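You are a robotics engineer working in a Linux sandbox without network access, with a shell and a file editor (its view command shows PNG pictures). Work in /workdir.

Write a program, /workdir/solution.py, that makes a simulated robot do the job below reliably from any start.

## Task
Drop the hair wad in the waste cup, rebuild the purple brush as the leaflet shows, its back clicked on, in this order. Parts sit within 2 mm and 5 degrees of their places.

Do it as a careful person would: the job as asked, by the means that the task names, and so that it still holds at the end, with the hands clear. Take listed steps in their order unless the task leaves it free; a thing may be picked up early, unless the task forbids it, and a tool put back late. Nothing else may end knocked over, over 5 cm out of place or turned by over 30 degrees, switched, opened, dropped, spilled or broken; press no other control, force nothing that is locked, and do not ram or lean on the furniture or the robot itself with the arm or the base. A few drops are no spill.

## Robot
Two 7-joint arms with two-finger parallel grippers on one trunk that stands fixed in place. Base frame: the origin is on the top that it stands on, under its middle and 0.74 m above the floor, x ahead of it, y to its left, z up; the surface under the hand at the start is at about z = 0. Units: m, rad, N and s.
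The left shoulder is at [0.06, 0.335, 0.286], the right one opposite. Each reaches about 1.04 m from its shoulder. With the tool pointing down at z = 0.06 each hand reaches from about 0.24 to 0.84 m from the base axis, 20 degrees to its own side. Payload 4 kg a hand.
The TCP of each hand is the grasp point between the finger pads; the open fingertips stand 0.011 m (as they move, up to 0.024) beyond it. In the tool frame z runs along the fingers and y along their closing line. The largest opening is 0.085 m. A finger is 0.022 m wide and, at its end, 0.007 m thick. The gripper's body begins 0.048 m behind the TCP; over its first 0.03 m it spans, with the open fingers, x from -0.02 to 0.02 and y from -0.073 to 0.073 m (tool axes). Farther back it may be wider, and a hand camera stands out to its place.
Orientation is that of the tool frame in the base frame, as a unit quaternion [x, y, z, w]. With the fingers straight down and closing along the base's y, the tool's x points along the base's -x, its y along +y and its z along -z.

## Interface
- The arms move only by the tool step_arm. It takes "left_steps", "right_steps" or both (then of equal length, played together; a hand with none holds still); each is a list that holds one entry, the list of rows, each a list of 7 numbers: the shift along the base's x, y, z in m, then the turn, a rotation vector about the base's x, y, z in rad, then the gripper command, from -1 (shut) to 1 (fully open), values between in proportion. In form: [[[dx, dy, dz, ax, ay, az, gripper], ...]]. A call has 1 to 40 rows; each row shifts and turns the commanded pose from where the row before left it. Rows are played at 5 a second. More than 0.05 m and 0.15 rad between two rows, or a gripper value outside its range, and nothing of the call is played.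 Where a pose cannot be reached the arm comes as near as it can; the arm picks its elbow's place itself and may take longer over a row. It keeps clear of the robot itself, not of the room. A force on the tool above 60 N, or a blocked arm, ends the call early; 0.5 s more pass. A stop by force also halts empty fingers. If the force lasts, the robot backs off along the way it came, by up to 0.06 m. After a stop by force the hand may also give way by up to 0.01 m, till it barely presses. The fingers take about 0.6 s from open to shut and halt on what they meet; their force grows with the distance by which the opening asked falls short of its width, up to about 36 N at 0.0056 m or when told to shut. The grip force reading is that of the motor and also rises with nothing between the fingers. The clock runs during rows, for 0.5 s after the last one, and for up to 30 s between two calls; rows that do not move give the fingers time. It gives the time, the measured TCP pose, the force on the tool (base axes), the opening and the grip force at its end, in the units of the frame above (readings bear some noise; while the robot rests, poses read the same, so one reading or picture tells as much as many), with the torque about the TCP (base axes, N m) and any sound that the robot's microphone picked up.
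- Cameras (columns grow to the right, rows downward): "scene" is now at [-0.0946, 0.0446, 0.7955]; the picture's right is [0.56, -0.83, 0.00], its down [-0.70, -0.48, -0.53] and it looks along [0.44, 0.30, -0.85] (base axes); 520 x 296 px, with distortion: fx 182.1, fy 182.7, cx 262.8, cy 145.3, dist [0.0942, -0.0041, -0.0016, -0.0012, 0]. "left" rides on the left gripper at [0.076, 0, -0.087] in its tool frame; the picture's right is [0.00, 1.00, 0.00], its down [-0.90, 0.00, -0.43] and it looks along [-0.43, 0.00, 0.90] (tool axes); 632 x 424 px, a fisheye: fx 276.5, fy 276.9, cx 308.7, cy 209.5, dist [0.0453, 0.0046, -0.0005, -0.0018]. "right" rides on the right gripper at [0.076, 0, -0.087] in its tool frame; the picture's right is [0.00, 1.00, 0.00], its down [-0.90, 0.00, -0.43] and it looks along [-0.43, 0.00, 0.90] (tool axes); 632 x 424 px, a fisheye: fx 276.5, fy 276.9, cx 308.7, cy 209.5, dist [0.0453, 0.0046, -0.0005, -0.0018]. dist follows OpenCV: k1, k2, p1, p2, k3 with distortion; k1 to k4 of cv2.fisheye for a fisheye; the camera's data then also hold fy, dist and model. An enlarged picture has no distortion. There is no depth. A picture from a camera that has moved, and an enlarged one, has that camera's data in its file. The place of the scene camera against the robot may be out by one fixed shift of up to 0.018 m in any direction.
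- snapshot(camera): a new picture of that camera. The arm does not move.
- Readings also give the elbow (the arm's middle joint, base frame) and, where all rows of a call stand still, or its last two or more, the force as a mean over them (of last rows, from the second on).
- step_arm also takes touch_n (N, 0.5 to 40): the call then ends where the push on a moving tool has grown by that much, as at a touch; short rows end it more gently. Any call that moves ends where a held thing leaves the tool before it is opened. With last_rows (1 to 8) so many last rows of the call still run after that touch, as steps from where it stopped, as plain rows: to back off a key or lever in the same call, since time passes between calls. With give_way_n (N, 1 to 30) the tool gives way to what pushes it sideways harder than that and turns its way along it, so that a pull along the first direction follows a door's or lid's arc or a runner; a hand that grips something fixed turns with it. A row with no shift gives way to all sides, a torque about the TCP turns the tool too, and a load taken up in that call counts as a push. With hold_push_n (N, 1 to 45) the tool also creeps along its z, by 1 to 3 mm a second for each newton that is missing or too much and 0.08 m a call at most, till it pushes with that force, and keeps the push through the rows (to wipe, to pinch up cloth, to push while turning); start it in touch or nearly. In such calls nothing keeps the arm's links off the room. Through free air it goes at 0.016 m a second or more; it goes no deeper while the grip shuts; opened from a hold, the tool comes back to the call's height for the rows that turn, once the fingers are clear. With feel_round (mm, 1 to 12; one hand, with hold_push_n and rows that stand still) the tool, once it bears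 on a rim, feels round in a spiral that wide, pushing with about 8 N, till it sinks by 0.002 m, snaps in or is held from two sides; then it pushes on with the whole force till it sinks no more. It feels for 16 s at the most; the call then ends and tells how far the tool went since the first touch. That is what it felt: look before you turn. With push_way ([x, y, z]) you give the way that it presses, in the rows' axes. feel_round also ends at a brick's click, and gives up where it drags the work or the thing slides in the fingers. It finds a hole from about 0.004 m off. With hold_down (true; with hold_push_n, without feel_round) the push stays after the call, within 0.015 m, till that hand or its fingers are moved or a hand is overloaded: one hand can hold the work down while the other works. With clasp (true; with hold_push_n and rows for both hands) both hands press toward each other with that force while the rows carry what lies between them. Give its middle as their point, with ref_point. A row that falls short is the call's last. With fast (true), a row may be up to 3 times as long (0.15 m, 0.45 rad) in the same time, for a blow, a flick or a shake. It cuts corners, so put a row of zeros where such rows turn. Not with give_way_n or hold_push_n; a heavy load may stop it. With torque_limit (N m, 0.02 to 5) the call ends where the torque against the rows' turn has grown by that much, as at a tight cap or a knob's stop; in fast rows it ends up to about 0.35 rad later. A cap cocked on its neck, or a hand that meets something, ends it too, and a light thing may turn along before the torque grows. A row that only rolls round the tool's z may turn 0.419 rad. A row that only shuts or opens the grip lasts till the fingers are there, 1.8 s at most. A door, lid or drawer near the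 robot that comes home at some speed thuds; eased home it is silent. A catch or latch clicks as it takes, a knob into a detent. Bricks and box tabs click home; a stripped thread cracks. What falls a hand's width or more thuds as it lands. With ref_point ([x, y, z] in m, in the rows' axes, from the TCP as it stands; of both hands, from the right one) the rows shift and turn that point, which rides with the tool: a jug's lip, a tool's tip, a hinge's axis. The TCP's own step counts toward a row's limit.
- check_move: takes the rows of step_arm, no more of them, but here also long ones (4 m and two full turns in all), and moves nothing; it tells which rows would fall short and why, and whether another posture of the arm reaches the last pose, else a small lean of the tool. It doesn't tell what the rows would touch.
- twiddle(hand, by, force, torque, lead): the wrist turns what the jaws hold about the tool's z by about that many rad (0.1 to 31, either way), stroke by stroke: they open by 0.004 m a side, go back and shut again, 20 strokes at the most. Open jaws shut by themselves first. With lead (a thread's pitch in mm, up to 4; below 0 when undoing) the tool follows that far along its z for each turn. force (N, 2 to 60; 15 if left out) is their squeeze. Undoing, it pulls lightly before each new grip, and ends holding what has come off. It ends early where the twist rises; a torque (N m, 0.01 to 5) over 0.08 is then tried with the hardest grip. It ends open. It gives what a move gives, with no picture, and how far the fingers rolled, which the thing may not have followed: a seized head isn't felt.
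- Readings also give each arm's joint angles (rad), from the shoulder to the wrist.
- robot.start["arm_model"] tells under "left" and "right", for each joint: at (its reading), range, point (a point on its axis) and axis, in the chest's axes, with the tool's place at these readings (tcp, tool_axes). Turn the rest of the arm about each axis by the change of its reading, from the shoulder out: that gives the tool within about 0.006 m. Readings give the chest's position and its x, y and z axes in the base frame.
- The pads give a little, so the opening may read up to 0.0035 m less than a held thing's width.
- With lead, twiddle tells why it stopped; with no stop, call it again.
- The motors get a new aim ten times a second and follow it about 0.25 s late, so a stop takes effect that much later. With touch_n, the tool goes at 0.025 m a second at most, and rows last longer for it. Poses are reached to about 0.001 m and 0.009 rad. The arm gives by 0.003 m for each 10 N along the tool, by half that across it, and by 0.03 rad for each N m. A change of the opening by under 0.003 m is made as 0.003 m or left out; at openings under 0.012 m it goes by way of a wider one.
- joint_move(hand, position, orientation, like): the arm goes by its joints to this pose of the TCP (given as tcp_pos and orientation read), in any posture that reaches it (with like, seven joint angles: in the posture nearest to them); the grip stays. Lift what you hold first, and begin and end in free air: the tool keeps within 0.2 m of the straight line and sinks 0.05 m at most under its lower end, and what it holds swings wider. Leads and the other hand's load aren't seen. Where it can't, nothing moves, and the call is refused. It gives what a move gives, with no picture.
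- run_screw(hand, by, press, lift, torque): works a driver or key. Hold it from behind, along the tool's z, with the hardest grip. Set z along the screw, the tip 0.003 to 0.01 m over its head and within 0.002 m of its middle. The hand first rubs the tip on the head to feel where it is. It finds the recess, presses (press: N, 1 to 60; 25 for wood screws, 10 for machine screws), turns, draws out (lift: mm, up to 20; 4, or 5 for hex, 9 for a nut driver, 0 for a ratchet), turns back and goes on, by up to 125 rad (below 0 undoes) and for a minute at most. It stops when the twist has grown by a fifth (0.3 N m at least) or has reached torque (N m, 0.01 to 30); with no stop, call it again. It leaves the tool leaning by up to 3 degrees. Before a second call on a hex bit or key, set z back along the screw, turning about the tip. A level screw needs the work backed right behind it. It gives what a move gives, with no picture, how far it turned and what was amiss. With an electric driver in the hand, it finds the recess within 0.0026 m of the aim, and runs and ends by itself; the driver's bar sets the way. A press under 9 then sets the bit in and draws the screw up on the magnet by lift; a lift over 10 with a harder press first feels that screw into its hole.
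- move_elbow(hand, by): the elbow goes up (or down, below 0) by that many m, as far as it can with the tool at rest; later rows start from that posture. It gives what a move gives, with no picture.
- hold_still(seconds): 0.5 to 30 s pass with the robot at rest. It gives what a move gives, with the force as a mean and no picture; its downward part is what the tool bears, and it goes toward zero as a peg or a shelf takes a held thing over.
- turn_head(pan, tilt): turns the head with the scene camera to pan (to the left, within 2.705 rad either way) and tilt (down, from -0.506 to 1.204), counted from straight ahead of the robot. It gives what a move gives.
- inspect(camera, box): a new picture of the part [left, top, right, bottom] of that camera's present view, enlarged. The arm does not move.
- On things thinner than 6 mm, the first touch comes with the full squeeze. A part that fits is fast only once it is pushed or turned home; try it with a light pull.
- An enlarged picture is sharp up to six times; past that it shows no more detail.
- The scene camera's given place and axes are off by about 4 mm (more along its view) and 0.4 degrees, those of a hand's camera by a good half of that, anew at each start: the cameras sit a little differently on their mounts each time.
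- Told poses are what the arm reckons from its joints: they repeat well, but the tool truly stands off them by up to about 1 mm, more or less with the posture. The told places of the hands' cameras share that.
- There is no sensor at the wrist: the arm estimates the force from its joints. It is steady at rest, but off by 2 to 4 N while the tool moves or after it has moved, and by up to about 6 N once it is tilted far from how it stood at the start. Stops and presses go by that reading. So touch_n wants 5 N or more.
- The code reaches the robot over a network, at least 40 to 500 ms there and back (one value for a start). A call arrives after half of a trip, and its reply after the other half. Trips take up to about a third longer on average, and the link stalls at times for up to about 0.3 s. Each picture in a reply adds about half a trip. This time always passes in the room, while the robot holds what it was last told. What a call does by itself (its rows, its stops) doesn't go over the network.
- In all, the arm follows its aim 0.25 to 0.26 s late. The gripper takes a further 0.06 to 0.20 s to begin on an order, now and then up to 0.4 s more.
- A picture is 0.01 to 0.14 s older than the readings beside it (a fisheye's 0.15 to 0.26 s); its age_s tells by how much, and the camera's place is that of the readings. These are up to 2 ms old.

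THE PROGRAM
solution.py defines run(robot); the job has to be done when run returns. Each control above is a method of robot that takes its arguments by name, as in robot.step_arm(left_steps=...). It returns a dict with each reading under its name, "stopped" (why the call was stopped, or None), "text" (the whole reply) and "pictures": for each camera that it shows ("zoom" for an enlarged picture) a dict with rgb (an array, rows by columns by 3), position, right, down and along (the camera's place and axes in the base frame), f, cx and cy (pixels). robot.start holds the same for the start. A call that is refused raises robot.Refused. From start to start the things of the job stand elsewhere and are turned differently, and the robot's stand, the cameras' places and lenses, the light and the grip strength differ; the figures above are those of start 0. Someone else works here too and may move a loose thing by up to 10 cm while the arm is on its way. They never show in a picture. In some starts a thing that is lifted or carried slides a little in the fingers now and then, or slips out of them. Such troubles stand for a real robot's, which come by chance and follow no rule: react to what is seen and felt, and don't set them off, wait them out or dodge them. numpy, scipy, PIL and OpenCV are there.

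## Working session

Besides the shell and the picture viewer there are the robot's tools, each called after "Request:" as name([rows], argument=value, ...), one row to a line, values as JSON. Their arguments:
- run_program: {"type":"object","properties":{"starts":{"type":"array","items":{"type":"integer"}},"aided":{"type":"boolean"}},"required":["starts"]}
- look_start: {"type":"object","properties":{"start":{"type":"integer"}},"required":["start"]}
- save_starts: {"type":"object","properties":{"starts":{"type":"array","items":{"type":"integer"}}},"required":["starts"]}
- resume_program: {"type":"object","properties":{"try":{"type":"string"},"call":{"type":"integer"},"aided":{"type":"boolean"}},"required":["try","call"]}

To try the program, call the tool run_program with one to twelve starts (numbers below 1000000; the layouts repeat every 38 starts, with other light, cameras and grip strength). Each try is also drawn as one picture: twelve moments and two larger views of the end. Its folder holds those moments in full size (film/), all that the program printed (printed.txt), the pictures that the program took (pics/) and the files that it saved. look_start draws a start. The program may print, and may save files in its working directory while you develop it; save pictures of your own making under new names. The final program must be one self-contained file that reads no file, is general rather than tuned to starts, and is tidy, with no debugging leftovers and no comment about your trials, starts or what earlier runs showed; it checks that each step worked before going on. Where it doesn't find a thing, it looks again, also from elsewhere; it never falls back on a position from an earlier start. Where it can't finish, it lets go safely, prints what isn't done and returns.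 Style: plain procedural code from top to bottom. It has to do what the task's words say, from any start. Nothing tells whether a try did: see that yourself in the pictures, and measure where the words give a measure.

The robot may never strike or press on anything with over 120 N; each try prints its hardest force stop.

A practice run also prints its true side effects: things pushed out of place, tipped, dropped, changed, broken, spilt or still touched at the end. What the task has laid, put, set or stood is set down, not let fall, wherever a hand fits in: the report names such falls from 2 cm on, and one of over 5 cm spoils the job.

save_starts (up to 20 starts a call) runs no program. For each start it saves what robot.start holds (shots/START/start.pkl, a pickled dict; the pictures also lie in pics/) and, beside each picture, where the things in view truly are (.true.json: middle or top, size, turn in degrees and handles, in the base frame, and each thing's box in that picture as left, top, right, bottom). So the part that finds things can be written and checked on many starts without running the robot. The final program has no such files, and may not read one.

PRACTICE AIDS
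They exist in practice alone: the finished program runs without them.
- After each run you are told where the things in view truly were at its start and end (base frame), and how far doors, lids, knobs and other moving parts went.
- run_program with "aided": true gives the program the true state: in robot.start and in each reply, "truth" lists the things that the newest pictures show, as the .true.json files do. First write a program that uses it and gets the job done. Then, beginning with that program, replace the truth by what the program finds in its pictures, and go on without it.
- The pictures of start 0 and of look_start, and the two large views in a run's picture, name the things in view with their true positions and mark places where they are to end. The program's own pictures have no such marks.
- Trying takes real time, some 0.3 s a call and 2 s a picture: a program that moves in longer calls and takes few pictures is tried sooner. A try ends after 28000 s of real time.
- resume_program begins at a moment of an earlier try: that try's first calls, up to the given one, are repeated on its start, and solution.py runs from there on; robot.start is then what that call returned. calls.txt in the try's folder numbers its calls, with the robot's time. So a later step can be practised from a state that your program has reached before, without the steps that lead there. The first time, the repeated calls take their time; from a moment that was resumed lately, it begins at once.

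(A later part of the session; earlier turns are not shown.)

```bash
cd /workdir; cat tools/rl.sh; for s in 5; do grep "INJECT\|SETBACK in fit_row\|loose_row\|best_grasp row\|slot_cover\|fit_ends\|sink\|shove\|!!\|moved" runs/040_start$s/log.txt | cut -c1-190 | head -60; done
```

```text
#!/bin/bash
# rl.sh run start [lines] : row recovery log
sed -n '/INJECT\|left the tool/,$p' /workdir/runs/$1_start$2/log.txt | grep -v "put_back\|fit \|slot_cover\|free_spot\|follow_board\|SETBACK in fit_row\|set_down\|spine_at\|best_grasp row of 1:\|: None$\|^wall\|sink True" | cut -c1-${W:-190} | head -${3:-40}
   moved #57 red brush cushion [0.196, 0.231, 0.02] [0.426, -0.029, 0.008] 90.0 0
   moved #82 red brush cushion [0.426, -0.029, 0.008] [0.157, 0.471, 0.08] 90.0 0
#89 t160 sink True
   moved #95 red brush cushion [0.157, 0.471, 0.08] [0.245, 0.471, 0.04] 90.0 0
#107 t185 fit_ends d[-0.2 -0.1 -0.6] r[-0.4  0.5  0. ] s[0.95 0.56 0.8 ] c[229.5 470.6  71.2] t0.9 T([229, 471, 71], 90.0, 1)
#109 t0 INJECT row 0 [226.1 474.7 97.7] y89.6 t168.4
#111 SETBACK in sink the row slipped out 
#111 SETBACK in fit_row the row slipped out 
#120 t200 slot_cover 0 100 0 0 0 0 0 0 0 0 []
#132 t218 fit_ends d[12.8 -0.4 12.5] r[-0.2 -7.2 -0. ] s[0.5  0.34 0.85] c[229.1 483.4  84.5] t7.1 T([228, 470, 72], 90.0, 0)
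#164 t253 sink False
   moved #169 red brush cushion [0.245, 0.471, 0.04] [0.246, 0.469, 0.04] 90.0 0
#169 t258 fit_ends d[-21.6   1.4 -10.5] r[ 3.8 29.2 -0.1] s[0.48 0.73 0.32] c[226.8 449.3  61.9] t29.1 T([227, 454, 65], 91.0, 25)
  #170 !! left hand out of reach, approached as far as the arm can: row 3 (row 3: joint 4 at its end (1 is at the shoulder); short by 0.001 m and 0.052 rad)
  #171 !! left hand out of reach, approached as far as the arm can: row 1 (row 1: joint 4 at its end (1 is at the shoulder); short by 0.001 m and 0.087 rad)
  #172 !! left hand out of reach, approached as far as the arm can: row 1 (row 1: joint 4 at its end (1 is at the shoulder); short by 0.001 m and 0.07 rad)
  #173 !! left hand out of reach, approached as far as the arm can: row 1 (row 1: joint 4 at its end (1 is at the shoulder); short by 0.001 m and 0.07 rad)
  #174 !! left hand out of reach, approached as far as the arm can: row 1 (row 1: joint 4 at its end (1 is at the shoulder); short by 0.001 m and 0.07 rad)
  #176 !! left hand out of reach, approached as far as the arm can: row 1 (row 1: joint 4 at its end (1 is at the shoulder); short by 0.004 m and 0.087 rad)
  #177 !! left hand out of reach, approached as far as the arm can: row 1 (row 1: joint 4 at its end (1 is at the shoulder); short by 0.002 m and 0.07 rad)
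  #178 !! left hand out of reach, approached as far as the arm can: row 1 (row 1: joint 4 at its end (1 is at the shoulder); short by 0.002 m and 0.07 rad)
  #179 !! left hand out of reach, approached as far as the arm can: row 1 (row 1: joint 4 at its end (1 is at the shoulder); short by 0.002 m and 0.07 rad)
  #180 !! left hand out of reach, approached as far as the arm can: row 1 (row 1: joint 4 at its end (1 is at the shoulder); short by 0.001 m and 0.07 rad)
  #181 !! left hand out of reach, approached as far as the arm can: row 2 (row 2: joint 4 at its end (1 is at the shoulder); short by 0.003 m and 0.017 rad)
  #182 !! left hand out of reach, approached as far as the arm can: row 1 (row 1: joint 4 at its end (1 is at the shoulder); short by 0.003 m and 0.122 rad)
  #183 !! left hand out of reach, approached as far as the arm can: row 1 (row 1: joint 4 at its end (1 is at the shoulder); short by 0.003 m and 0.122 rad)
  #184 !! left hand out of reach, approached as far as the arm can: row 1 (row 1: joint 4 at its end (1 is at the shoulder); short by 0.004 m and 0.122 rad)
  #185 !! left hand out of reach, approached as far as the arm can: row 1 (row 1: joint 4 at its end (1 is at the shoulder); short by 0.005 m and 0.105 rad)
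  #186 !! left hand out of reach, approached as far as the arm can: row 1 (row 1: joint 4 at its end (1 is at the shoulder); short by 0.005 m and 0.105 rad)
  #187 !! left hand out of reach, approached as far as the arm can: row 2 (row 2: joint 4 at its end (1 is at the shoulder); short by 0.003 m and 0.017 rad)
  #188 !! left hand out of reach, approached as far as the arm can: row 1 (row 1: joint 4 at its end (1 is at the shoulder); short by 0.005 m and 0.105 rad)
  #189 !! left hand out of reach, approached as far as the arm can: row 1 (row 1: joint 4 at its end (1 is at the shoulder); short by 0.006 m and 0.087 rad)
  #190 !! left hand out of reach, approached as far as the arm can: row 1 (row 1: joint 4 at its end (1 is at the shoulder); short by 0.006 m and 0.087 rad)
  #191 !! left hand out of reach, approached as far as the arm can: row 1 (row 1: joint 4 at its end (1 is at the shoulder); short by 0.007 m and 0.087 rad)
  #192 !! left hand out of reach, approached as far as the arm can: row 1 (row 1: joint 4 at its end (1 is at the shoulder); short by 0.007 m and 0.087 rad)
  #193 !! left hand out of reach, approached as far as the arm can: row 2 (row 2: joint 4 at its end (1 is at the shoulder); short by 0.003 m and 0.017 rad)
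  #194 !! left hand out of reach, approached as far as the arm can: row 1 (row 1: joint 4 at its end (1 is at the shoulder); short by 0.009 m and 0.07 rad)
  #195 !! left hand out of reach, approached as far as the arm can: row 1 (row 1: joint 4 at its end (1 is at the shoulder); short by 0.009 m and 0.087 rad)
  #196 !! left hand out of reach, approached as far as the arm can: row 1 (row 1: joint 4 at its end (1 is at the shoulder); short by 0.009 m and 0.087 rad)
  #197 !! left hand out of reach, approached as far as the arm can: row 1 (row 1: joint 4 at its end (1 is at the shoulder); short by 0.009 m and 0.07 rad)
  #198 !! left hand out of reach, approached as far as the arm can: row 1 (row 1: joint 4 at its end (1 is at the shoulder); short by 0.005 m and 0.035 rad)
  #199 !! left hand out of reach, approached as far as the arm can: row 2 (row 2: joint 4 at its end (1 is at the shoulder); short by 0.003 m and 0.017 rad)
  #200 !! left hand out of reach, approached as far as the arm can: row 1 (row 1: joint 4 at its end (1 is at the shoulder); short by 0.006 m and 0.035 rad)
  #201 !! left hand out of reach, approached as far as the arm can: row 1 (row 1: joint 4 at its end (1 is at the shoulder); short by 0.006 m and 0.035 rad)
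  #202 !! left hand out of reach, approached as far as the arm can: row 1 (row 1: joint 4 at its end (1 is at the shoulder); short by 0.006 m and 0.035 rad)
  #203 !! left hand out of reach, approached as far as the arm can: row 1 (row 1: joint 4 at its end (1 is at the shoulder); short by 0.006 m and 0.035 rad)
  #204 !! left hand out of reach, approached as far as the arm can: row 1 (row 1: joint 4 at its end (1 is at the shoulder); short by 0.007 m and 0.035 rad)
  #205 !! left hand out of reach, approached as far as the arm can: row 2 (row 2: joint 4 at its end (1 is at the shoulder); short by 0.003 m and 0.017 rad)
  #206 !! left hand out of reach, approached as far as the arm can: row 1 (row 1: joint 4 at its end (1 is at the shoulder); short by 0.007 m and 0.035 rad)
  #207 !! left hand out of reach, approached as far as the arm can: row 1 (row 1: joint 4 at its end (1 is at the shoulder); short by 0.007 m and 0.035 rad)
  #208 !! left hand out of reach, approached as far as the arm can: row 1 (row 1: joint 4 at its end (1 is at the shoulder); short by 0.007 m and 0.035 rad)
  #209 !! left hand out of reach, approached as far as the arm can: row 1 (row 1: joint 4 at its end (1 is at the shoulder); short by 0.007 m and 0.035 rad)
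  #210 !! left hand out of reach, approached as far as the arm can: row 1 (row 1: joint 4 at its end (1 is at the shoulder); short by 0.007 m and 0.035 rad)
  #211 !! left hand out of reach, approached as far as the arm can: row 2 (row 2: joint 4 at its end (1 is at the shoulder); short by 0.003 m and 0.0 rad)
  #212 !! left hand out of reach, approached as far as the arm can: row 1 (row 1: joint 4 at its end (1 is at the shoulder); short by 0.006 m and 0.035 rad)
  #213 !! left hand out of reach, approached as far as the arm can: row 1 (row 1: joint 4 at its end (1 is at the shoulder); short by 0.006 m and 0.035 rad)
  #214 !! left hand out of reach, approached as far as the arm can: row 1 (row 1: joint 4 at its end (1 is at the shoulder); short by 0.006 m and 0.035 rad)
  #215 !! left hand out of reach, approached as far as the arm can: row 1 (row 1: joint 4 at its end (1 is at the shoulder); short by 0.006 m and 0.035 rad)
  #216 !! left hand out of reach, approached as far as the arm can: row 1 (row 1: joint 4 at its end (1 is at the shoulder); short by 0.006 m and 0.035 rad)
  #217 !! left hand out of reach, approached as far as the arm can: row 2 (row 2: joint 4 at its end (1 is at the shoulder); short by 0.003 m and 0.0 rad)
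```

```bash
cd /workdir; f() { grep "INJECT\|SETBACK in fit_row\|loose_row\|best_grasp row\|slot_cover\|fit_ends\|sink F\|shove\|moved.*board\|close_on\|hand_over" runs/040_start$1/log.txt | awk -v a=$2 -v b=$3 '{n=$1; if(n=="moved") n=$2; sub("#","",n); if(n+0>=a && n+0<=b) print}' | grep -v "close_on left.*w0.0036 cost 0.0" | cut -c1-175; }; echo == 17; f 17 95 900 | head -70
```

```text
== 17
#101 t0 INJECT row 7 [249.9 470.0 104.1] y-0.2 t168.1
#101 SETBACK in fit_row the row slipped out 
#110 t184 slot_cover 0 0 0 0 0 0 0 0 0 14 [([282, 471, 40], 28.0, 74)]
#127 t209 loose_row [288. 474.  37.] x[ 0.69  0.35 -0.63] z[-0.24  0.93  0.26] near [0.25 0.47] T[([282, 471, 40], 28.0, 74)]
#127 t209 best_grasp row of 612: None
#128 t209 best_grasp row of 295: ('left', 0.2, '[266.7 496.6 72.7] y-122.9 t180.0', 0.0)
#134 t235 shove [-0.011 -0.017  0.   ]
#134 SETBACK in fit_row no room to grip the row where it lay 
#142 t248 slot_cover 0 0 0 0 0 0 0 0 0 12 [([283, 466, 39], 38.0, 68)]
#158 t269 loose_row [283. 466.  40.] x[-0.64 -0.52  0.56] z[-0.34  0.85  0.4 ] near [0.28 0.46] T[([283, 466, 39], 38.0, 68)]
#159 t269 best_grasp row of 700: ('left', 6.4, '[250.8 468.1 76.6] y74.0 t144.8', 0.0006)
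#165 SETBACK in close_on the left hand missed its grip [(161, 0.1095, 0.0156, 0.2497, 0.0705, False), (162, 0.0762, 0.0156, 0.2498, 0.0705, False), (163, 0.0789, 0.0065, 0.249
#165 SETBACK in fit_row the left hand missed its grip 
#173 t292 slot_cover 0 0 0 0 0 0 0 0 0 11 [([282, 466, 39], 45.0, 64)]
#190 t318 loose_row [282. 465.  39.] x[-0.58 -0.61  0.53] z[-0.4   0.79  0.47] near [0.25 0.47] T[([282, 466, 39], 45.0, 64)]
#191 t318 best_grasp row of 760: ('left', 5.7, '[270.5 482.5 46.5] y153.6 t137.1', 0.08)
#195 t330 close_on left [269.9 486.2 50.3] y153.2 t137.4 w0.0821 cost 5.7 q[-0.9  0.8  0.3]
#215 t364 loose_row [424. -34.   2.] x[-1.    0.03 -0.  ] z[0.03 1.   0.04] near [ 0.42 -0.01] T[([425, -34, 1], -2.0, 88)]
#225 t388 close_on right [424.2 -24.9 12.6] y-91.7 t179.8 w0.0821 cost 0.0 q[0.8 0.8 0.1]
#234 t405 hand_over ok
#237 t410 fit_ends d[ 0.   0.6 -3.3] r[ 2.6  0.1 -0. ] s[0.76 0.42 0.96] c[226.5 469.   70.1] t2.3 T([227, 469, 70], 90.0, 1)
#248 t422 slot_cover 100 0 0 0 0 0 0 0 0 0 []
#260 t440 fit_ends d[-0.1 -0.1 -0.5] r[-0.6  0.7  0. ] s[0.79 0.45 0.74] c[232.1 469.1  71.8] t0.8 T([232, 469, 72], 90.0, 1)
#268 t448 slot_cover 100 100 0 0 0 0 0 0 0 0 []
#276 t458 close_on left [356.5 421.7 60.6] y-0.5 t168.1 w0.004 cost 0.0 q[-0.2  0.6  0.1]
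#280 t465 fit_ends d[ 0.4 -0.1 -0.7] r[-0.6  0.5  0. ] s[0.87 0.48 0.96] c[236.8 470.3  72.6] t1.3 T([237, 470, 73], 90.0, 1)
#289 t474 slot_cover 100 100 100 0 0 0 0 0 0 0 []
#300 t0 INJECT row 10 [240.8 473.6 106.4] y83.5 t168.9
#301 SETBACK in fit_row injected 
#310 t501 slot_cover 100 99 86 44 39 32 13 0 0 0 [([237, 473, 48], 82.0, 77)]
#327 t526 loose_row None near [0.24 0.47] T[([237, 473, 48], 82.0, 77)]
#340 t557 loose_row [237. 473.  49.] x[-0.13 -0.99  0.02] z[-0.96  0.13  0.24] near [0.24 0.52] T[([237, 473, 48], 82.0, 77)]
#341 t557 best_grasp row of 312: ('left', 3.2, '[217.1 475.3 58.1] y-7.4 t172.4', 0.08)
#345 t572 close_on left [218.0 475.9 59.8] y-7.4 t172.6 w0.0821 cost 3.2 q[-0.7  0.4 -0. ]
#365 t600 loose_row [423. -32.   1.] x[ 1. -0.  0.] z[0.   1.   0.04] near [ 0.42 -0.01] T[([424, -32, 1], 0.0, 88)]
#375 t624 close_on right [423.5 -22.5 12.6] y-90.4 t180.0 w0.0821 cost 0.0 q[0.8 0.8 0.2]
#383 t640 hand_over ok
#386 t645 fit_ends d[ 0.5  0.6 -2.8] r[ 2.6  0.4 -0. ] s[0.75 0.4  0.95] c[240.3 470.4  69.2] t2.5 T([240, 470, 69], 90.0, 2)
#394 t653 slot_cover 100 100 100 100 0 0 0 0 0 0 []
#406 t671 fit_ends d[ 0.1 -0.3 -0.6] r[-1.4  0.5  0. ] s[0.76 0.49 0.97] c[244.5 468.9  70.7] t1.4 T([245, 469, 71], 90.0, 1)
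#418 t683 slot_cover 100 100 100 100 100 0 0 0 0 0 []
#430 t701 fit_ends d[ 0.1 -0.3 -0.4] r[-1.2  0.7  0. ] s[0.77 0.47 0.98] c[248.3 470.1  71.7] t1.7 T([249, 470, 72], 90.0, 2)
#440 t712 slot_cover 100 100 100 100 100 100 0 0 0 0 []
#448 t722 close_on left [355.8 253.6 60.7] y-0.3 t168.0 w0.004 cost 0.0 q[ 0.   0.6 -0.2]
#451 t0 INJECT row 12 [253.8 474.3 106.0] y89.7 t167.8
#452 SETBACK in fit_row injected 
#461 t739 slot_cover 100 100 80 99 100 100 41 35 0 0 [([243, 469, 49], 90.0, 87)]
#478 t764 loose_row None near [0.25 0.47] T[([243, 469, 49], 90.0, 87)]
#491 t797 loose_row None near [0.24 0.52] T[([243, 469, 49], 90.0, 87)]
#504 t826 loose_row None near [0.24 0.41] T[([243, 469, 49], 90.0, 87)]
#517 t858 loose_row None near [0.36 0.52] T[([243, 469, 49], 90.0, 87)]
#530 t893 loose_row None near [0.36 0.41] T[([243, 469, 49], 90.0, 87)]
#543 t928 loose_row None near [0.24 0.3 ] T[([243, 469, 49], 90.0, 87)]
#556 t961 loose_row None near [0.36 0.3 ] T[([243, 469, 49], 90.0, 87)]
#570 t997 loose_row None near [0.24 0.19] T[([243, 469, 49], 90.0, 87)]
#583 t1034 loose_row None near [0.36 0.19] T[([243, 469, 49], 90.0, 87)]
#596 t1072 loose_row None near [0.24 0.08] T[([243, 469, 49], 90.0, 87)]
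#610 t1105 loose_row [364. 166.  21.] x[-0.96  0.    0.26] z[-0.24  0.37 -0.9 ] near [0.36 0.08] T[([243, 469, 49], 90.0, 87)]
#610 t1105 best_grasp row of 1588: None
#611 t1105 best_grasp row of 30: ('left', 2.1, '[314.0 151.3 61.5] y-0.1 t180.0', 0.0)
#617 t1138 shove [ 0.02 -0.    0.  ]
#617 SETBACK in fit_row no room to grip the row where it lay 
#625 t1147 slot_cover 100 100 87 99 100 100 41 35 0 0 [([243, 469, 49], 90.0, 87)]
#641 t1169 loose_row None near [0.38 0.17] T[([243, 469, 49], 90.0, 87)]
#654 t1203 loose_row None near [0.36 0.19] T[([243, 469, 49], 90.0, 87)]
#667 t1237 loose_row [364. 166.  25.] x[-0.97 -0.01  0.22] z[-0.21  0.43 -0.88] near [0.36 0.08] T[([243, 469, 49], 90.0, 87)]
#668 t1237 best_grasp row of 1588: ('left', 3.7, '[366.4 154.3 36.7] y90.6 t173.4', 0.073)
#674 SETBACK in close_on the left hand missed its grip [(670, 0.0762, 0.0847, 0.2499, 0.0851, False), (671, 0.0371, 0.0847, 0.2499, 0.0851, False), (672, 0.0486, 0.0, 0.2499, 
#674 SETBACK in fit_row the left hand missed its grip 
   moved #678 brush board [0.3, 0.425, 0.023] [0.291, 0.425, 0.023] -91.0 0
```

```bash
cd /workdir; f() { grep "INJECT\|SETBACK in fit_row\|loose_row\|best_grasp row\|slot_cover\|fit_ends\|sink F\|shove\|moved.*board\|close_on\|hand_over" runs/040_start$1/log.txt | awk -v a=$2 -v b=$3 '{n=$1; if(n=="moved") n=$2; sub("#","",n); if(n+0>=a && n+0<=b) print}' | grep -v "close_on left.*w0.00[34][0-9]* cost 0.0\|fit_ends d\[ *-*0\.\|slot_cover.*\[\]$\|loose_row.* 2.\] x\|loose_row.* 1.\] x\|close_on right" | cut -c1-165; }; echo == 5; f 5 220 900 | head -26; echo == 11; f 11 90 800 | head -26; echo == 13; f 13 90 800 | head -24; echo == 17; f 17 678 1500 | grep -v "loose_row None" | head -16
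```

```text
== 5
#233 t328 slot_cover 0 100 0 0 0 0 0 0 0 0 [([343, 448, 21], 0.0, 119)]
#253 t359 loose_row [344. 448.  21.] x[1. 0. 0.] z[ 0.   -0.88 -0.48] near [0.36 0.46] T[([343, 448, 21], 0.0, 119)]
#254 t359 best_grasp row of 412: ('left', 2.8, '[343.6 442.7 19.9] y-89.9 t180.0', 0.08)
#259 t379 close_on left [344.6 443.0 24.3] y-89.9 t180.0 w0.0819 cost 2.8 q[-3.1 -0.7 -2.4]
#303 t469 hand_over ok
#304 SETBACK in fit_row the left hand fell short 
#314 SETBACK in fit_row the left hand fell short 
#322 t513 slot_cover 0 100 0 0 0 0 0 0 0 0 [([423, -29, 1], 86.0, 88)]
#340 t539 best_grasp row of 312: ('left', 2.7, '[408.6 -28.2 7.6] y176.2 t179.8', 0.08)
#345 t561 close_on left [408.9 -29.0 12.9] y176.2 t179.6 w0.0819 cost 2.7 q[ 0.4  0.9 -0.6]
#384 t644 hand_over ok
#387 t650 fit_ends d[12.2 -0.4  9.6] r[-0.4 -6.4 -0. ] s[0.5  0.3  0.89] c[228.8 481.   81.8] t6.3 T([228, 470, 71], 90.0, 2)
#413 t680 sink False
#418 t685 fit_ends d[-20.1   1.3 -10.1] r[ 3.6 29.5 -0. ] s[0.5  0.55 0.15] c[226.1 449.2  62.5] t29.6 T([226, 454, 67], 90.0, 25)
#443 t715 sink False
#445 SETBACK in fit_row a pin row does not go into its slot 
#459 t745 slot_cover 0 100 0 0 0 0 0 0 0 0 [([422, -23, 1], -90.0, 88)]
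#476 t770 best_grasp row of 312: ('left', 2.9, '[408.5 -23.3 7.4] y179.4 t179.8', 0.08)
#482 t794 close_on left [409.2 -24.2 12.9] y179.7 t179.6 w0.0819 cost 2.9 q[ 0.6  0.8 -0.3]
#521 t876 hand_over ok
#567 t0 INJECT row 10 [242.4 473.1 106.1] y83.0 t168.6
#568 SETBACK in fit_row injected 
#577 t951 slot_cover 93 89 85 38 30 20 10 5 0 0 [([233, 473, 49], 73.0, 86)]
#594 t979 loose_row [233. 474.  50.] x[-0.29 -0.96  0.  ] z[-0.96  0.29  0.04] near [0.24 0.47] T[([233, 473, 49], 73.0, 86)]
#595 t979 best_grasp row of 312: ('left', 3.7, '[220.6 477.5 55.5] y-16.6 t172.5', 0.08)
#599 t1007 close_on left [220.6 478.8 56.6] y-16.5 t172.7 w0.0819 cost 3.7 q[-0.5  0.4  0.1]
== 11
#140 t0 INJECT row 10 [290.7 424.4 106.0] y83.7 t168.6
#141 SETBACK in fit_row injected 
#150 t237 slot_cover 100 100 100 14 19 26 34 40 48 52 [([307, 415, 49], 70.0, 86)]
#166 t261 loose_row [307. 415.  49.] x[-0.34 -0.94  0.01] z[ 0.94 -0.34  0.09] near [0.29 0.42] T[([307, 415, 49], 70.0, 86)]
#166 t261 best_grasp row of 312: None
#167 t261 best_grasp row of 253: ('left', -1.0, '[330.1 387.5 72.6] y130.2 t180.0', 0.0)
#173 t285 shove [-0.058  0.069  0.   ]
#173 SETBACK in fit_row no room to grip the row where it lay 
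#181 t295 slot_cover 100 100 100 0 0 0 0 0 0 0 [([256, 439, 27], 90.0, 13)]
#198 t324 loose_row [254. 438.  27.] x[-0.   -1.    0.01] z[0.41 0.01 0.91] near [0.25 0.48] T[([256, 439, 27], 90.0, 13)]
#199 t324 best_grasp row of 1012: ('left', 3.8, '[247.7 438.3 34.0] y-0.3 t172.5', 0.073)
#203 t341 close_on left [248.2 439.1 35.2] y0.0 t172.8 w0.0816 cost 3.8 q[-0.4  0.5  0.1]
#241 t420 hand_over ok
#264 t455 fit_ends d[-1.  -0.3 -1. ] r[-1.4  0.7  0. ] s[0.95 0.54 0.98] c[294.3 417.7  71.4] t1.4 T([295, 419, 72], 90.0, 1)
#284 t484 fit_ends d[-1.2 -0.2 -0.7] r[-1.   0.9  0. ] s[0.95 0.59 0.98] c[300.  417.2  71.6] t1.5 T([300, 418, 72], 90.0, 1)
#302 t0 INJECT row 4 [406.4 311.2 104.9] y0.2 t168.2
#302 SETBACK in fit_row the row slipped out 
#311 t520 slot_cover 100 100 100 100 100 100 0 0 0 0 [([418, 244, 26], -36.0, 88)]
#327 t545 loose_row [418. 244.  27.] x[-0.81  0.58 -0.  ] z[0.58 0.81 0.07] near [0.41 0.31] T[([418, 244, 26], -36.0, 88)]
#328 t545 best_grasp row of 312: ('left', 2.5, '[426.3 255.6 33.1] y54.5 t179.8', 0.08)
#332 t560 close_on left [426.7 256.8 36.8] y54.6 t179.3 w0.0819 cost 2.5 q[ 0.2  0.6 -0. ]
#372 t642 hand_over ok
#375 t647 fit_ends d[-1.3  0.3 -3.5] r[ 1.2  0.3 -0. ] s[0.96 0.4  0.99] c[302.3 416.9  69.5] t1.5 T([302, 418, 70], 89.0, 2)
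#435 t0 INJECT row 1 [304.7 420.4 105.3] y25.9 t170.7
#436 SETBACK in fit_row injected 
#445 t750 slot_cover 87 91 100 100 98 100 98 96 100 20 [([297, 436, 49], 8.0, 88)]
== 13
#132 t0 INJECT row 5 [320.0 469.2 104.4] y-0.4 t167.9
#132 SETBACK in fit_row the row slipped out 
#141 t211 slot_cover 100 100 100 0 0 0 0 0 0 0 [([354, 449, 21], 0.0, 57)]
#157 t235 loose_row [353. 449.  21.] x[ 1. -0.  0.] z[-0.    0.82  0.57] near [0.32 0.47] T[([354, 449, 21], 0.0, 57)]
#158 t235 best_grasp row of 492: ('left', 1.7, '[353.2 460.4 34.7] y-90.1 t179.7', 0.08)
#162 t252 close_on left [354.9 461.0 37.3] y-90.4 t179.4 w0.0819 cost 1.7 q[-0.6  0.6 -0.2]
#201 t325 hand_over ok
#271 t0 INJECT row 10 [249.8 470.7 105.6] y-0.1 t168.3
#271 SETBACK in fit_row the row slipped out 
#280 t430 slot_cover 100 100 100 100 100 100 0 0 0 0 [([352, 490, 20], 0.0, 58)]
#297 t456 loose_row [352. 491.  21.] x[-1.   -0.   -0.01] z[-0.01  0.84  0.54] near [0.25 0.47] T[([352, 490, 20], 0.0, 58)]
#298 t456 best_grasp row of 452: ('left', 2.5, '[351.8 502.4 33.3] y90.0 t179.4', 0.08)
#302 t473 close_on left [352.9 503.1 37.9] y90.3 t179.4 w0.0819 cost 2.5 q[-0.5  0.6  0. ]
#322 t509 loose_row [424. -29.   3.] x[ 1.   -0.01  0.  ] z[0.01 1.   0.05] near [ 0.42 -0.01] T[([424, -29, 1], 0.0, 88)]
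#341 t552 hand_over ok
#387 t619 fit_ends d[ 1.2 -0.1 -0.1] r[-0.4  0.5  0. ] s[0.69 0.39 0.97] c[261.4 471.1  72.4] t0.6 T([262, 471, 73], 90.0, 2)
#407 t0 INJECT row 15 [248.4 470.7 105.1] y-0.2 t167.8
#407 SETBACK in fit_row the row slipped out 
#416 t659 slot_cover 100 100 100 100 100 100 100 100 100 0 [([296, 513, 21], -71.0, 58)]
#433 t686 loose_row [296. 513.  22.] x[-0.33  0.94 -0.02] z[0.78 0.28 0.56] near [0.25 0.47] T[([296, 513, 21], -71.0, 58)]
#434 t686 best_grasp row of 452: ('left', 1.2, '[307.1 517.0 34.9] y19.2 t179.1', 0.08)
#438 t700 close_on left [307.2 516.3 36.9] y19.1 t179.2 w0.0819 cost 1.2 q[-0.7  0.5 -0.1]
#477 t781 hand_over ok
#539 t886 close_on left [423.5 -32.8 25.2] y-90.7 t167.9 w0.0579 cost 2.8 q[ 0.5  1.  -0.7]
== 17
   moved #678 brush board [0.3, 0.425, 0.023] [0.291, 0.425, 0.023] -91.0 0
#682 t1269 slot_cover 100 100 99 99 100 100 42 37 0 0 [([236, 470, 49], 88.0, 87)]
#859 SETBACK in fit_row not found: a pin row 
#867 t1703 slot_cover 100 100 100 95 100 100 42 36 0 0 [([236, 470, 49], 88.0, 87)]
#910 t1798 loose_row [347. 164.  26.] x[-0.97 -0.02  0.24] z[-0.23  0.41 -0.88] near [0.35 0.08] T[([236, 470, 49], 88.0, 87)]
#911 t1798 best_grasp row of 1588: ('left', 2.5, '[350.3 152.4 37.7] y91.3 t172.9', 0.073)
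#917 SETBACK in close_on the left hand missed its grip [(913, 0.0768, 0.0851, 0.2498, 0.0851, False), (914, 0.0371, 0.0851, 0.2499, 0.0851, False), (915, 0.0387, 0.0
#917 SETBACK in fit_row the left hand missed its grip 
   moved #921 brush board [0.291, 0.425, 0.023] [0.275, 0.428, 0.023] -94.0 0
#925 t1835 slot_cover 100 100 94 89 96 100 39 36 0 0 [([222, 475, 49], 86.0, 86)]
#996 t1981 loose_row [311. 213.  28.] x[ 1.   -0.07 -0.  ] z[-0.   -0.09  1.  ] near [0.21 0.2 ] T[([222, 475, 49], 86.0, 86)]
#997 t1981 best_grasp row of 832: ('left', 5.3, '[310.9 214.8 50.3] y86.1 t150.0', 0.08)
#1001 t2000 close_on left [312.9 214.0 50.9] y85.9 t150.2 w0.0821 cost 5.3 q[1.3 0.8 0.7]
#1040 t2078 hand_over ok
#1043 t2083 fit_ends d[-2.7  0.4 -4.7] r[ 1.4  1.6 -0. ] s[0.46 0.27 0.31] c[230.9 473.4  67.8] t1.9 T([231, 476, 70], 86.0, 1)
#1066 t2107 sink False
```

```bash
cd /workdir; ls; wc -l src/*; cat tools/build.sh; cat src/dev.py
```

```text
__pycache__
pics
runs
shots
solution.py
src
src_ctx2
src_ctx3
src_ctx4
src_ctx5
src_ctx6
src_ctx7
src_ctx8
start0
tools
view
  250 src/a_base.py
   59 src/b2_comb.py
  340 src/b_see.py
  448 src/c_plan.py
  109 src/d_wad.py
   79 src/dev.py
  166 src/e_parts.py
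  147 src/f_rows.py
   48 src/g_main.py
   18 src/x1.py
   28 src/x10.py
   15 src/x11.py
   19 src/x2.py
   21 src/x3.py
   24 src/x4.py
   15 src/x5.py
    6 src/x6.py
    7 src/x7.py
   33 src/x8.py
   21 src/x9.py
   11 src/x_survey.py
    7 src/xa.py
   16 src/xb.py
   13 src/xc.py
    7 src/xd.py
   24 src/xdrop.py
   23 src/xe.py
    5 src/xlib.py
   26 src/xmain.py
 1985 total
#!/bin/bash
# usage: build.sh last-file... ; always starts with the base files
cd /workdir/src; cat a_base.py b_see.py b2_comb.py c_plan.py d_wad.py e_parts.py f_rows.py "$@" > ../solution.py; python3 -m py_compile ../solution.py; python3 ../tools/names.py

# ======== dev hooks
import json, sys, time, pickle
def _f(p): return None if p is None else '[%.1f %.1f %.1f] y%.1f t%.1f'%(*(p[0]*1000),yaw_of(p[1]),tilt_of(p[1]))
TRUE={}; WALL={}; PICS=[]
def T(name):
    key={'cushion':'cushion','back':'brush back','brush':'hairbrush','wad':'wad','cup':'cup','frame':'handle','row':'pin row'}[name]
    return [([round(1000*c) for c in t.get('centre',[])],t.get('yaw'),t.get('tilt')) for k,v in TRUE.items() if key in k for t in v]
def near_row(p): return min(T('row'),key=lambda t:np.linalg.norm(np.array(t[0])-1000*p)) if T('row') else None
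def odd_rows(): return [t for t in T('row') if t[2]>3 or abs(t[0][2]-27)>1 and abs(t[0][2]-32)>1]
class Spy:
    def __init__(s,r): s.r=r; s.start=r.start; s.Refused=r.Refused; s.n=0; s.q=None; s.h=[]
    def __getattr__(s,k):
        f=getattr(s.r,k)
        def g(**a):
            t0=time.time(); r=f(**a); s.n+=1; WALL[k]=WALL.get(k,0)+time.time()-t0
            if r.get('pictures'):
                d={}
                for t in r.get('truth',[]): d.setdefault(t['name'],[]).append(t)
                for n,v in d.items():
                    if n!="pin row" and n in TRUE and "centre" in v[0] and "centre" in TRUE[n][0] and np.abs(np.array(v[0]["centre"])-TRUE[n][0]["centre"]).max()>0.0015: log("   moved #%d"%s.n,n,TRUE[n][0]['centre'],v[0]['centre'],v[0].get('yaw'),v[0].get('tilt'))
                TRUE.update(d)
            if r.get('heard'): log('  #%d heard'%s.n,r['heard'])
            if r.get('stopped') and 'force on the tool changed' not in r['stopped']: log('  #%d stop'%s.n,r['stopped'][:60],r['left_tcp_pos'],r['left_gripper_width'],r['right_tcp_pos'][2])
            if k=='move_elbow' and abs(r[a['hand']+'_joint angles'][2])>1: log('  #%d elbow'%s.n,a['hand'],r[a['hand']+'_joint angles'])
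            if k=='step_arm': s.h=(s.h+[(s.n,r['left_tcp_pos'][2],r['left_gripper_width'],r['right_tcp_pos'][2],r['right_gripper_width'],bool(r['stopped']))])[-5:]
            s.q=r.get('left_joint angles',getattr(s,'q',None)) if k!='check_move' else s.q
            if k=='check_move':
                if 'every row' not in r['text']: log('  #%d check'%s.n,r['text'][:200].replace('\n',' | '))
                return r
            for l in r['text'].split('\n'):
                if 'short' in l.lower() or 'leant' in l.lower(): log('  #%d !!'%s.n,l[:150])
            return r
        return g
LOG=open('log.txt','w')
def log(*a): LOG.write(' '.join(str(x) for x in a)+'\n'); LOG.flush()
def wrap(name,show):
    f=globals()[name]
    def g(*a,**k):
        try: r=f(*a,**k)
        except Setback as e:
            log('#%d SETBACK in'%SPY.n,name,e,SPY.h[:3] if name=='close_on' else ''); raise
        t=show(a,r)
        if t is not None: log('#%d t%.0f'%(SPY.n,NOW['clock']),name,t)
        return r
    g.__name__=name
    globals()[name]=g
LAST=[0]
def _m(a,r):
    LAST[0]=r[0]
wrap('match',_m)
def _keep(a,r):
    pickle.dump(dict({k:v for k,v in r.items() if k!='maps'},mount=MOUNT.copy(),truth=dict(TRUE),seen=dict(SEEN),stock=set(STOCK),tool=tcp('left'),width=NOW['left_gripper_width'],rgb=cv2.imencode('.png',r['rgb'])[1]),open('p%03d.pkl'%SPY.n,'wb'))
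wrap('look',_keep); wrap('look_closely',_keep)
wrap('search',lambda a,r:'%s %s s%.2f T%s'%(a[1],_f(r),LAST[0],T(a[1])[:1] if a[1]!='row' else ''))
wrap('fit',lambda a,r:'%s %s share %.2f %s T%s'%(a[1],_f(r[0]),r[2],np.round(r[1]*1000,1) if len(a[0])>1 else 'guess '+_f(a[2]),T(a[1])[:1]))
def _e(a,r):
    c=r[0][0]
    return 'd%s r%s s%s c%s t%.1f T%s'%(np.round(within(a[1],r[0][0])*1000,1),np.round(np.degrees(turn_between(a[1][1],r[0][1])@a[1][1]),1),np.round(r[1],2),np.round(c*1000,1),tilt_of(r[0][1]),near_row(c))
wrap('fit_ends',_e)
wrap('close_on',lambda a,r:'%s %s w%s cost %.1f q%s'%(a[1].hand,_f(tcp(a[1].hand)),NOW[a[1].hand+'_gripper_width'],a[1].cost,np.round(NOW[a[1].hand+'_joint angles'][:3],1)))
wrap('best_grasp',lambda a,r:'%s of %d: %s'%(a[1],len(a[2]),r and (r.hand,round(float(r.cost),1),_f(r.tool),r.widths[0])))
wrap('loose_row',lambda a,r:'%s near %s T%s'%(r and '%s x%s z%s'%(np.round(r[0]*1000),np.round(r[1][:,0],2),np.round(r[1][:,2],2)),np.round(a[1][:2],2),odd_rows()))
wrap('find_brush',lambda a,r:'%s T%s'%(_f(r),T('brush')[:1])); wrap('locate',lambda a,r:'%s %s T%s'%(a[1],_f(r),T(a[1])[:1]))
wrap('hand_over',lambda a,r:'ok'); wrap('shove',lambda a,r:np.round(TRAIL-a[2][0],3))
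wrap('set_down',lambda a,r:'%s %s'%(a[1],_f(a[2])))
wrap('free_spot',lambda a,r:np.round(r,3))
wrap('wad_on',lambda a,r:'%s %.2f'%(r,LAST[0]))
wrap('wad_in_cup',lambda a,r:'%s T%s'%(r,T('wad')))
wrap('lying',lambda a,r:_f(r))
wrap('spine_at',lambda a,r:'%s T%s'%(_f(r),near_row(a[1][0])))
wrap('slot_cover',lambda a,r:' '.join('%.0f'%(100*x) for x in r)+' '+str(odd_rows()))
for _n in 'get_ready strip_brush bin_wad follow_board return_brush fit_cushion fit_row fit_back put_back lay_out sink cushion_sits'.split(): wrap(_n,lambda a,r:str(r))
_run=run
def run(robot):
    global SPY
    SPY=Spy(robot)
    try: _run(SPY)
    finally: log('wall',{k:round(v) for k,v in WALL.items()},'cpu',round(time.process_time())); pickle.dump((SEEN,MOUNT,STOCK),open('state.pkl','wb'))
```

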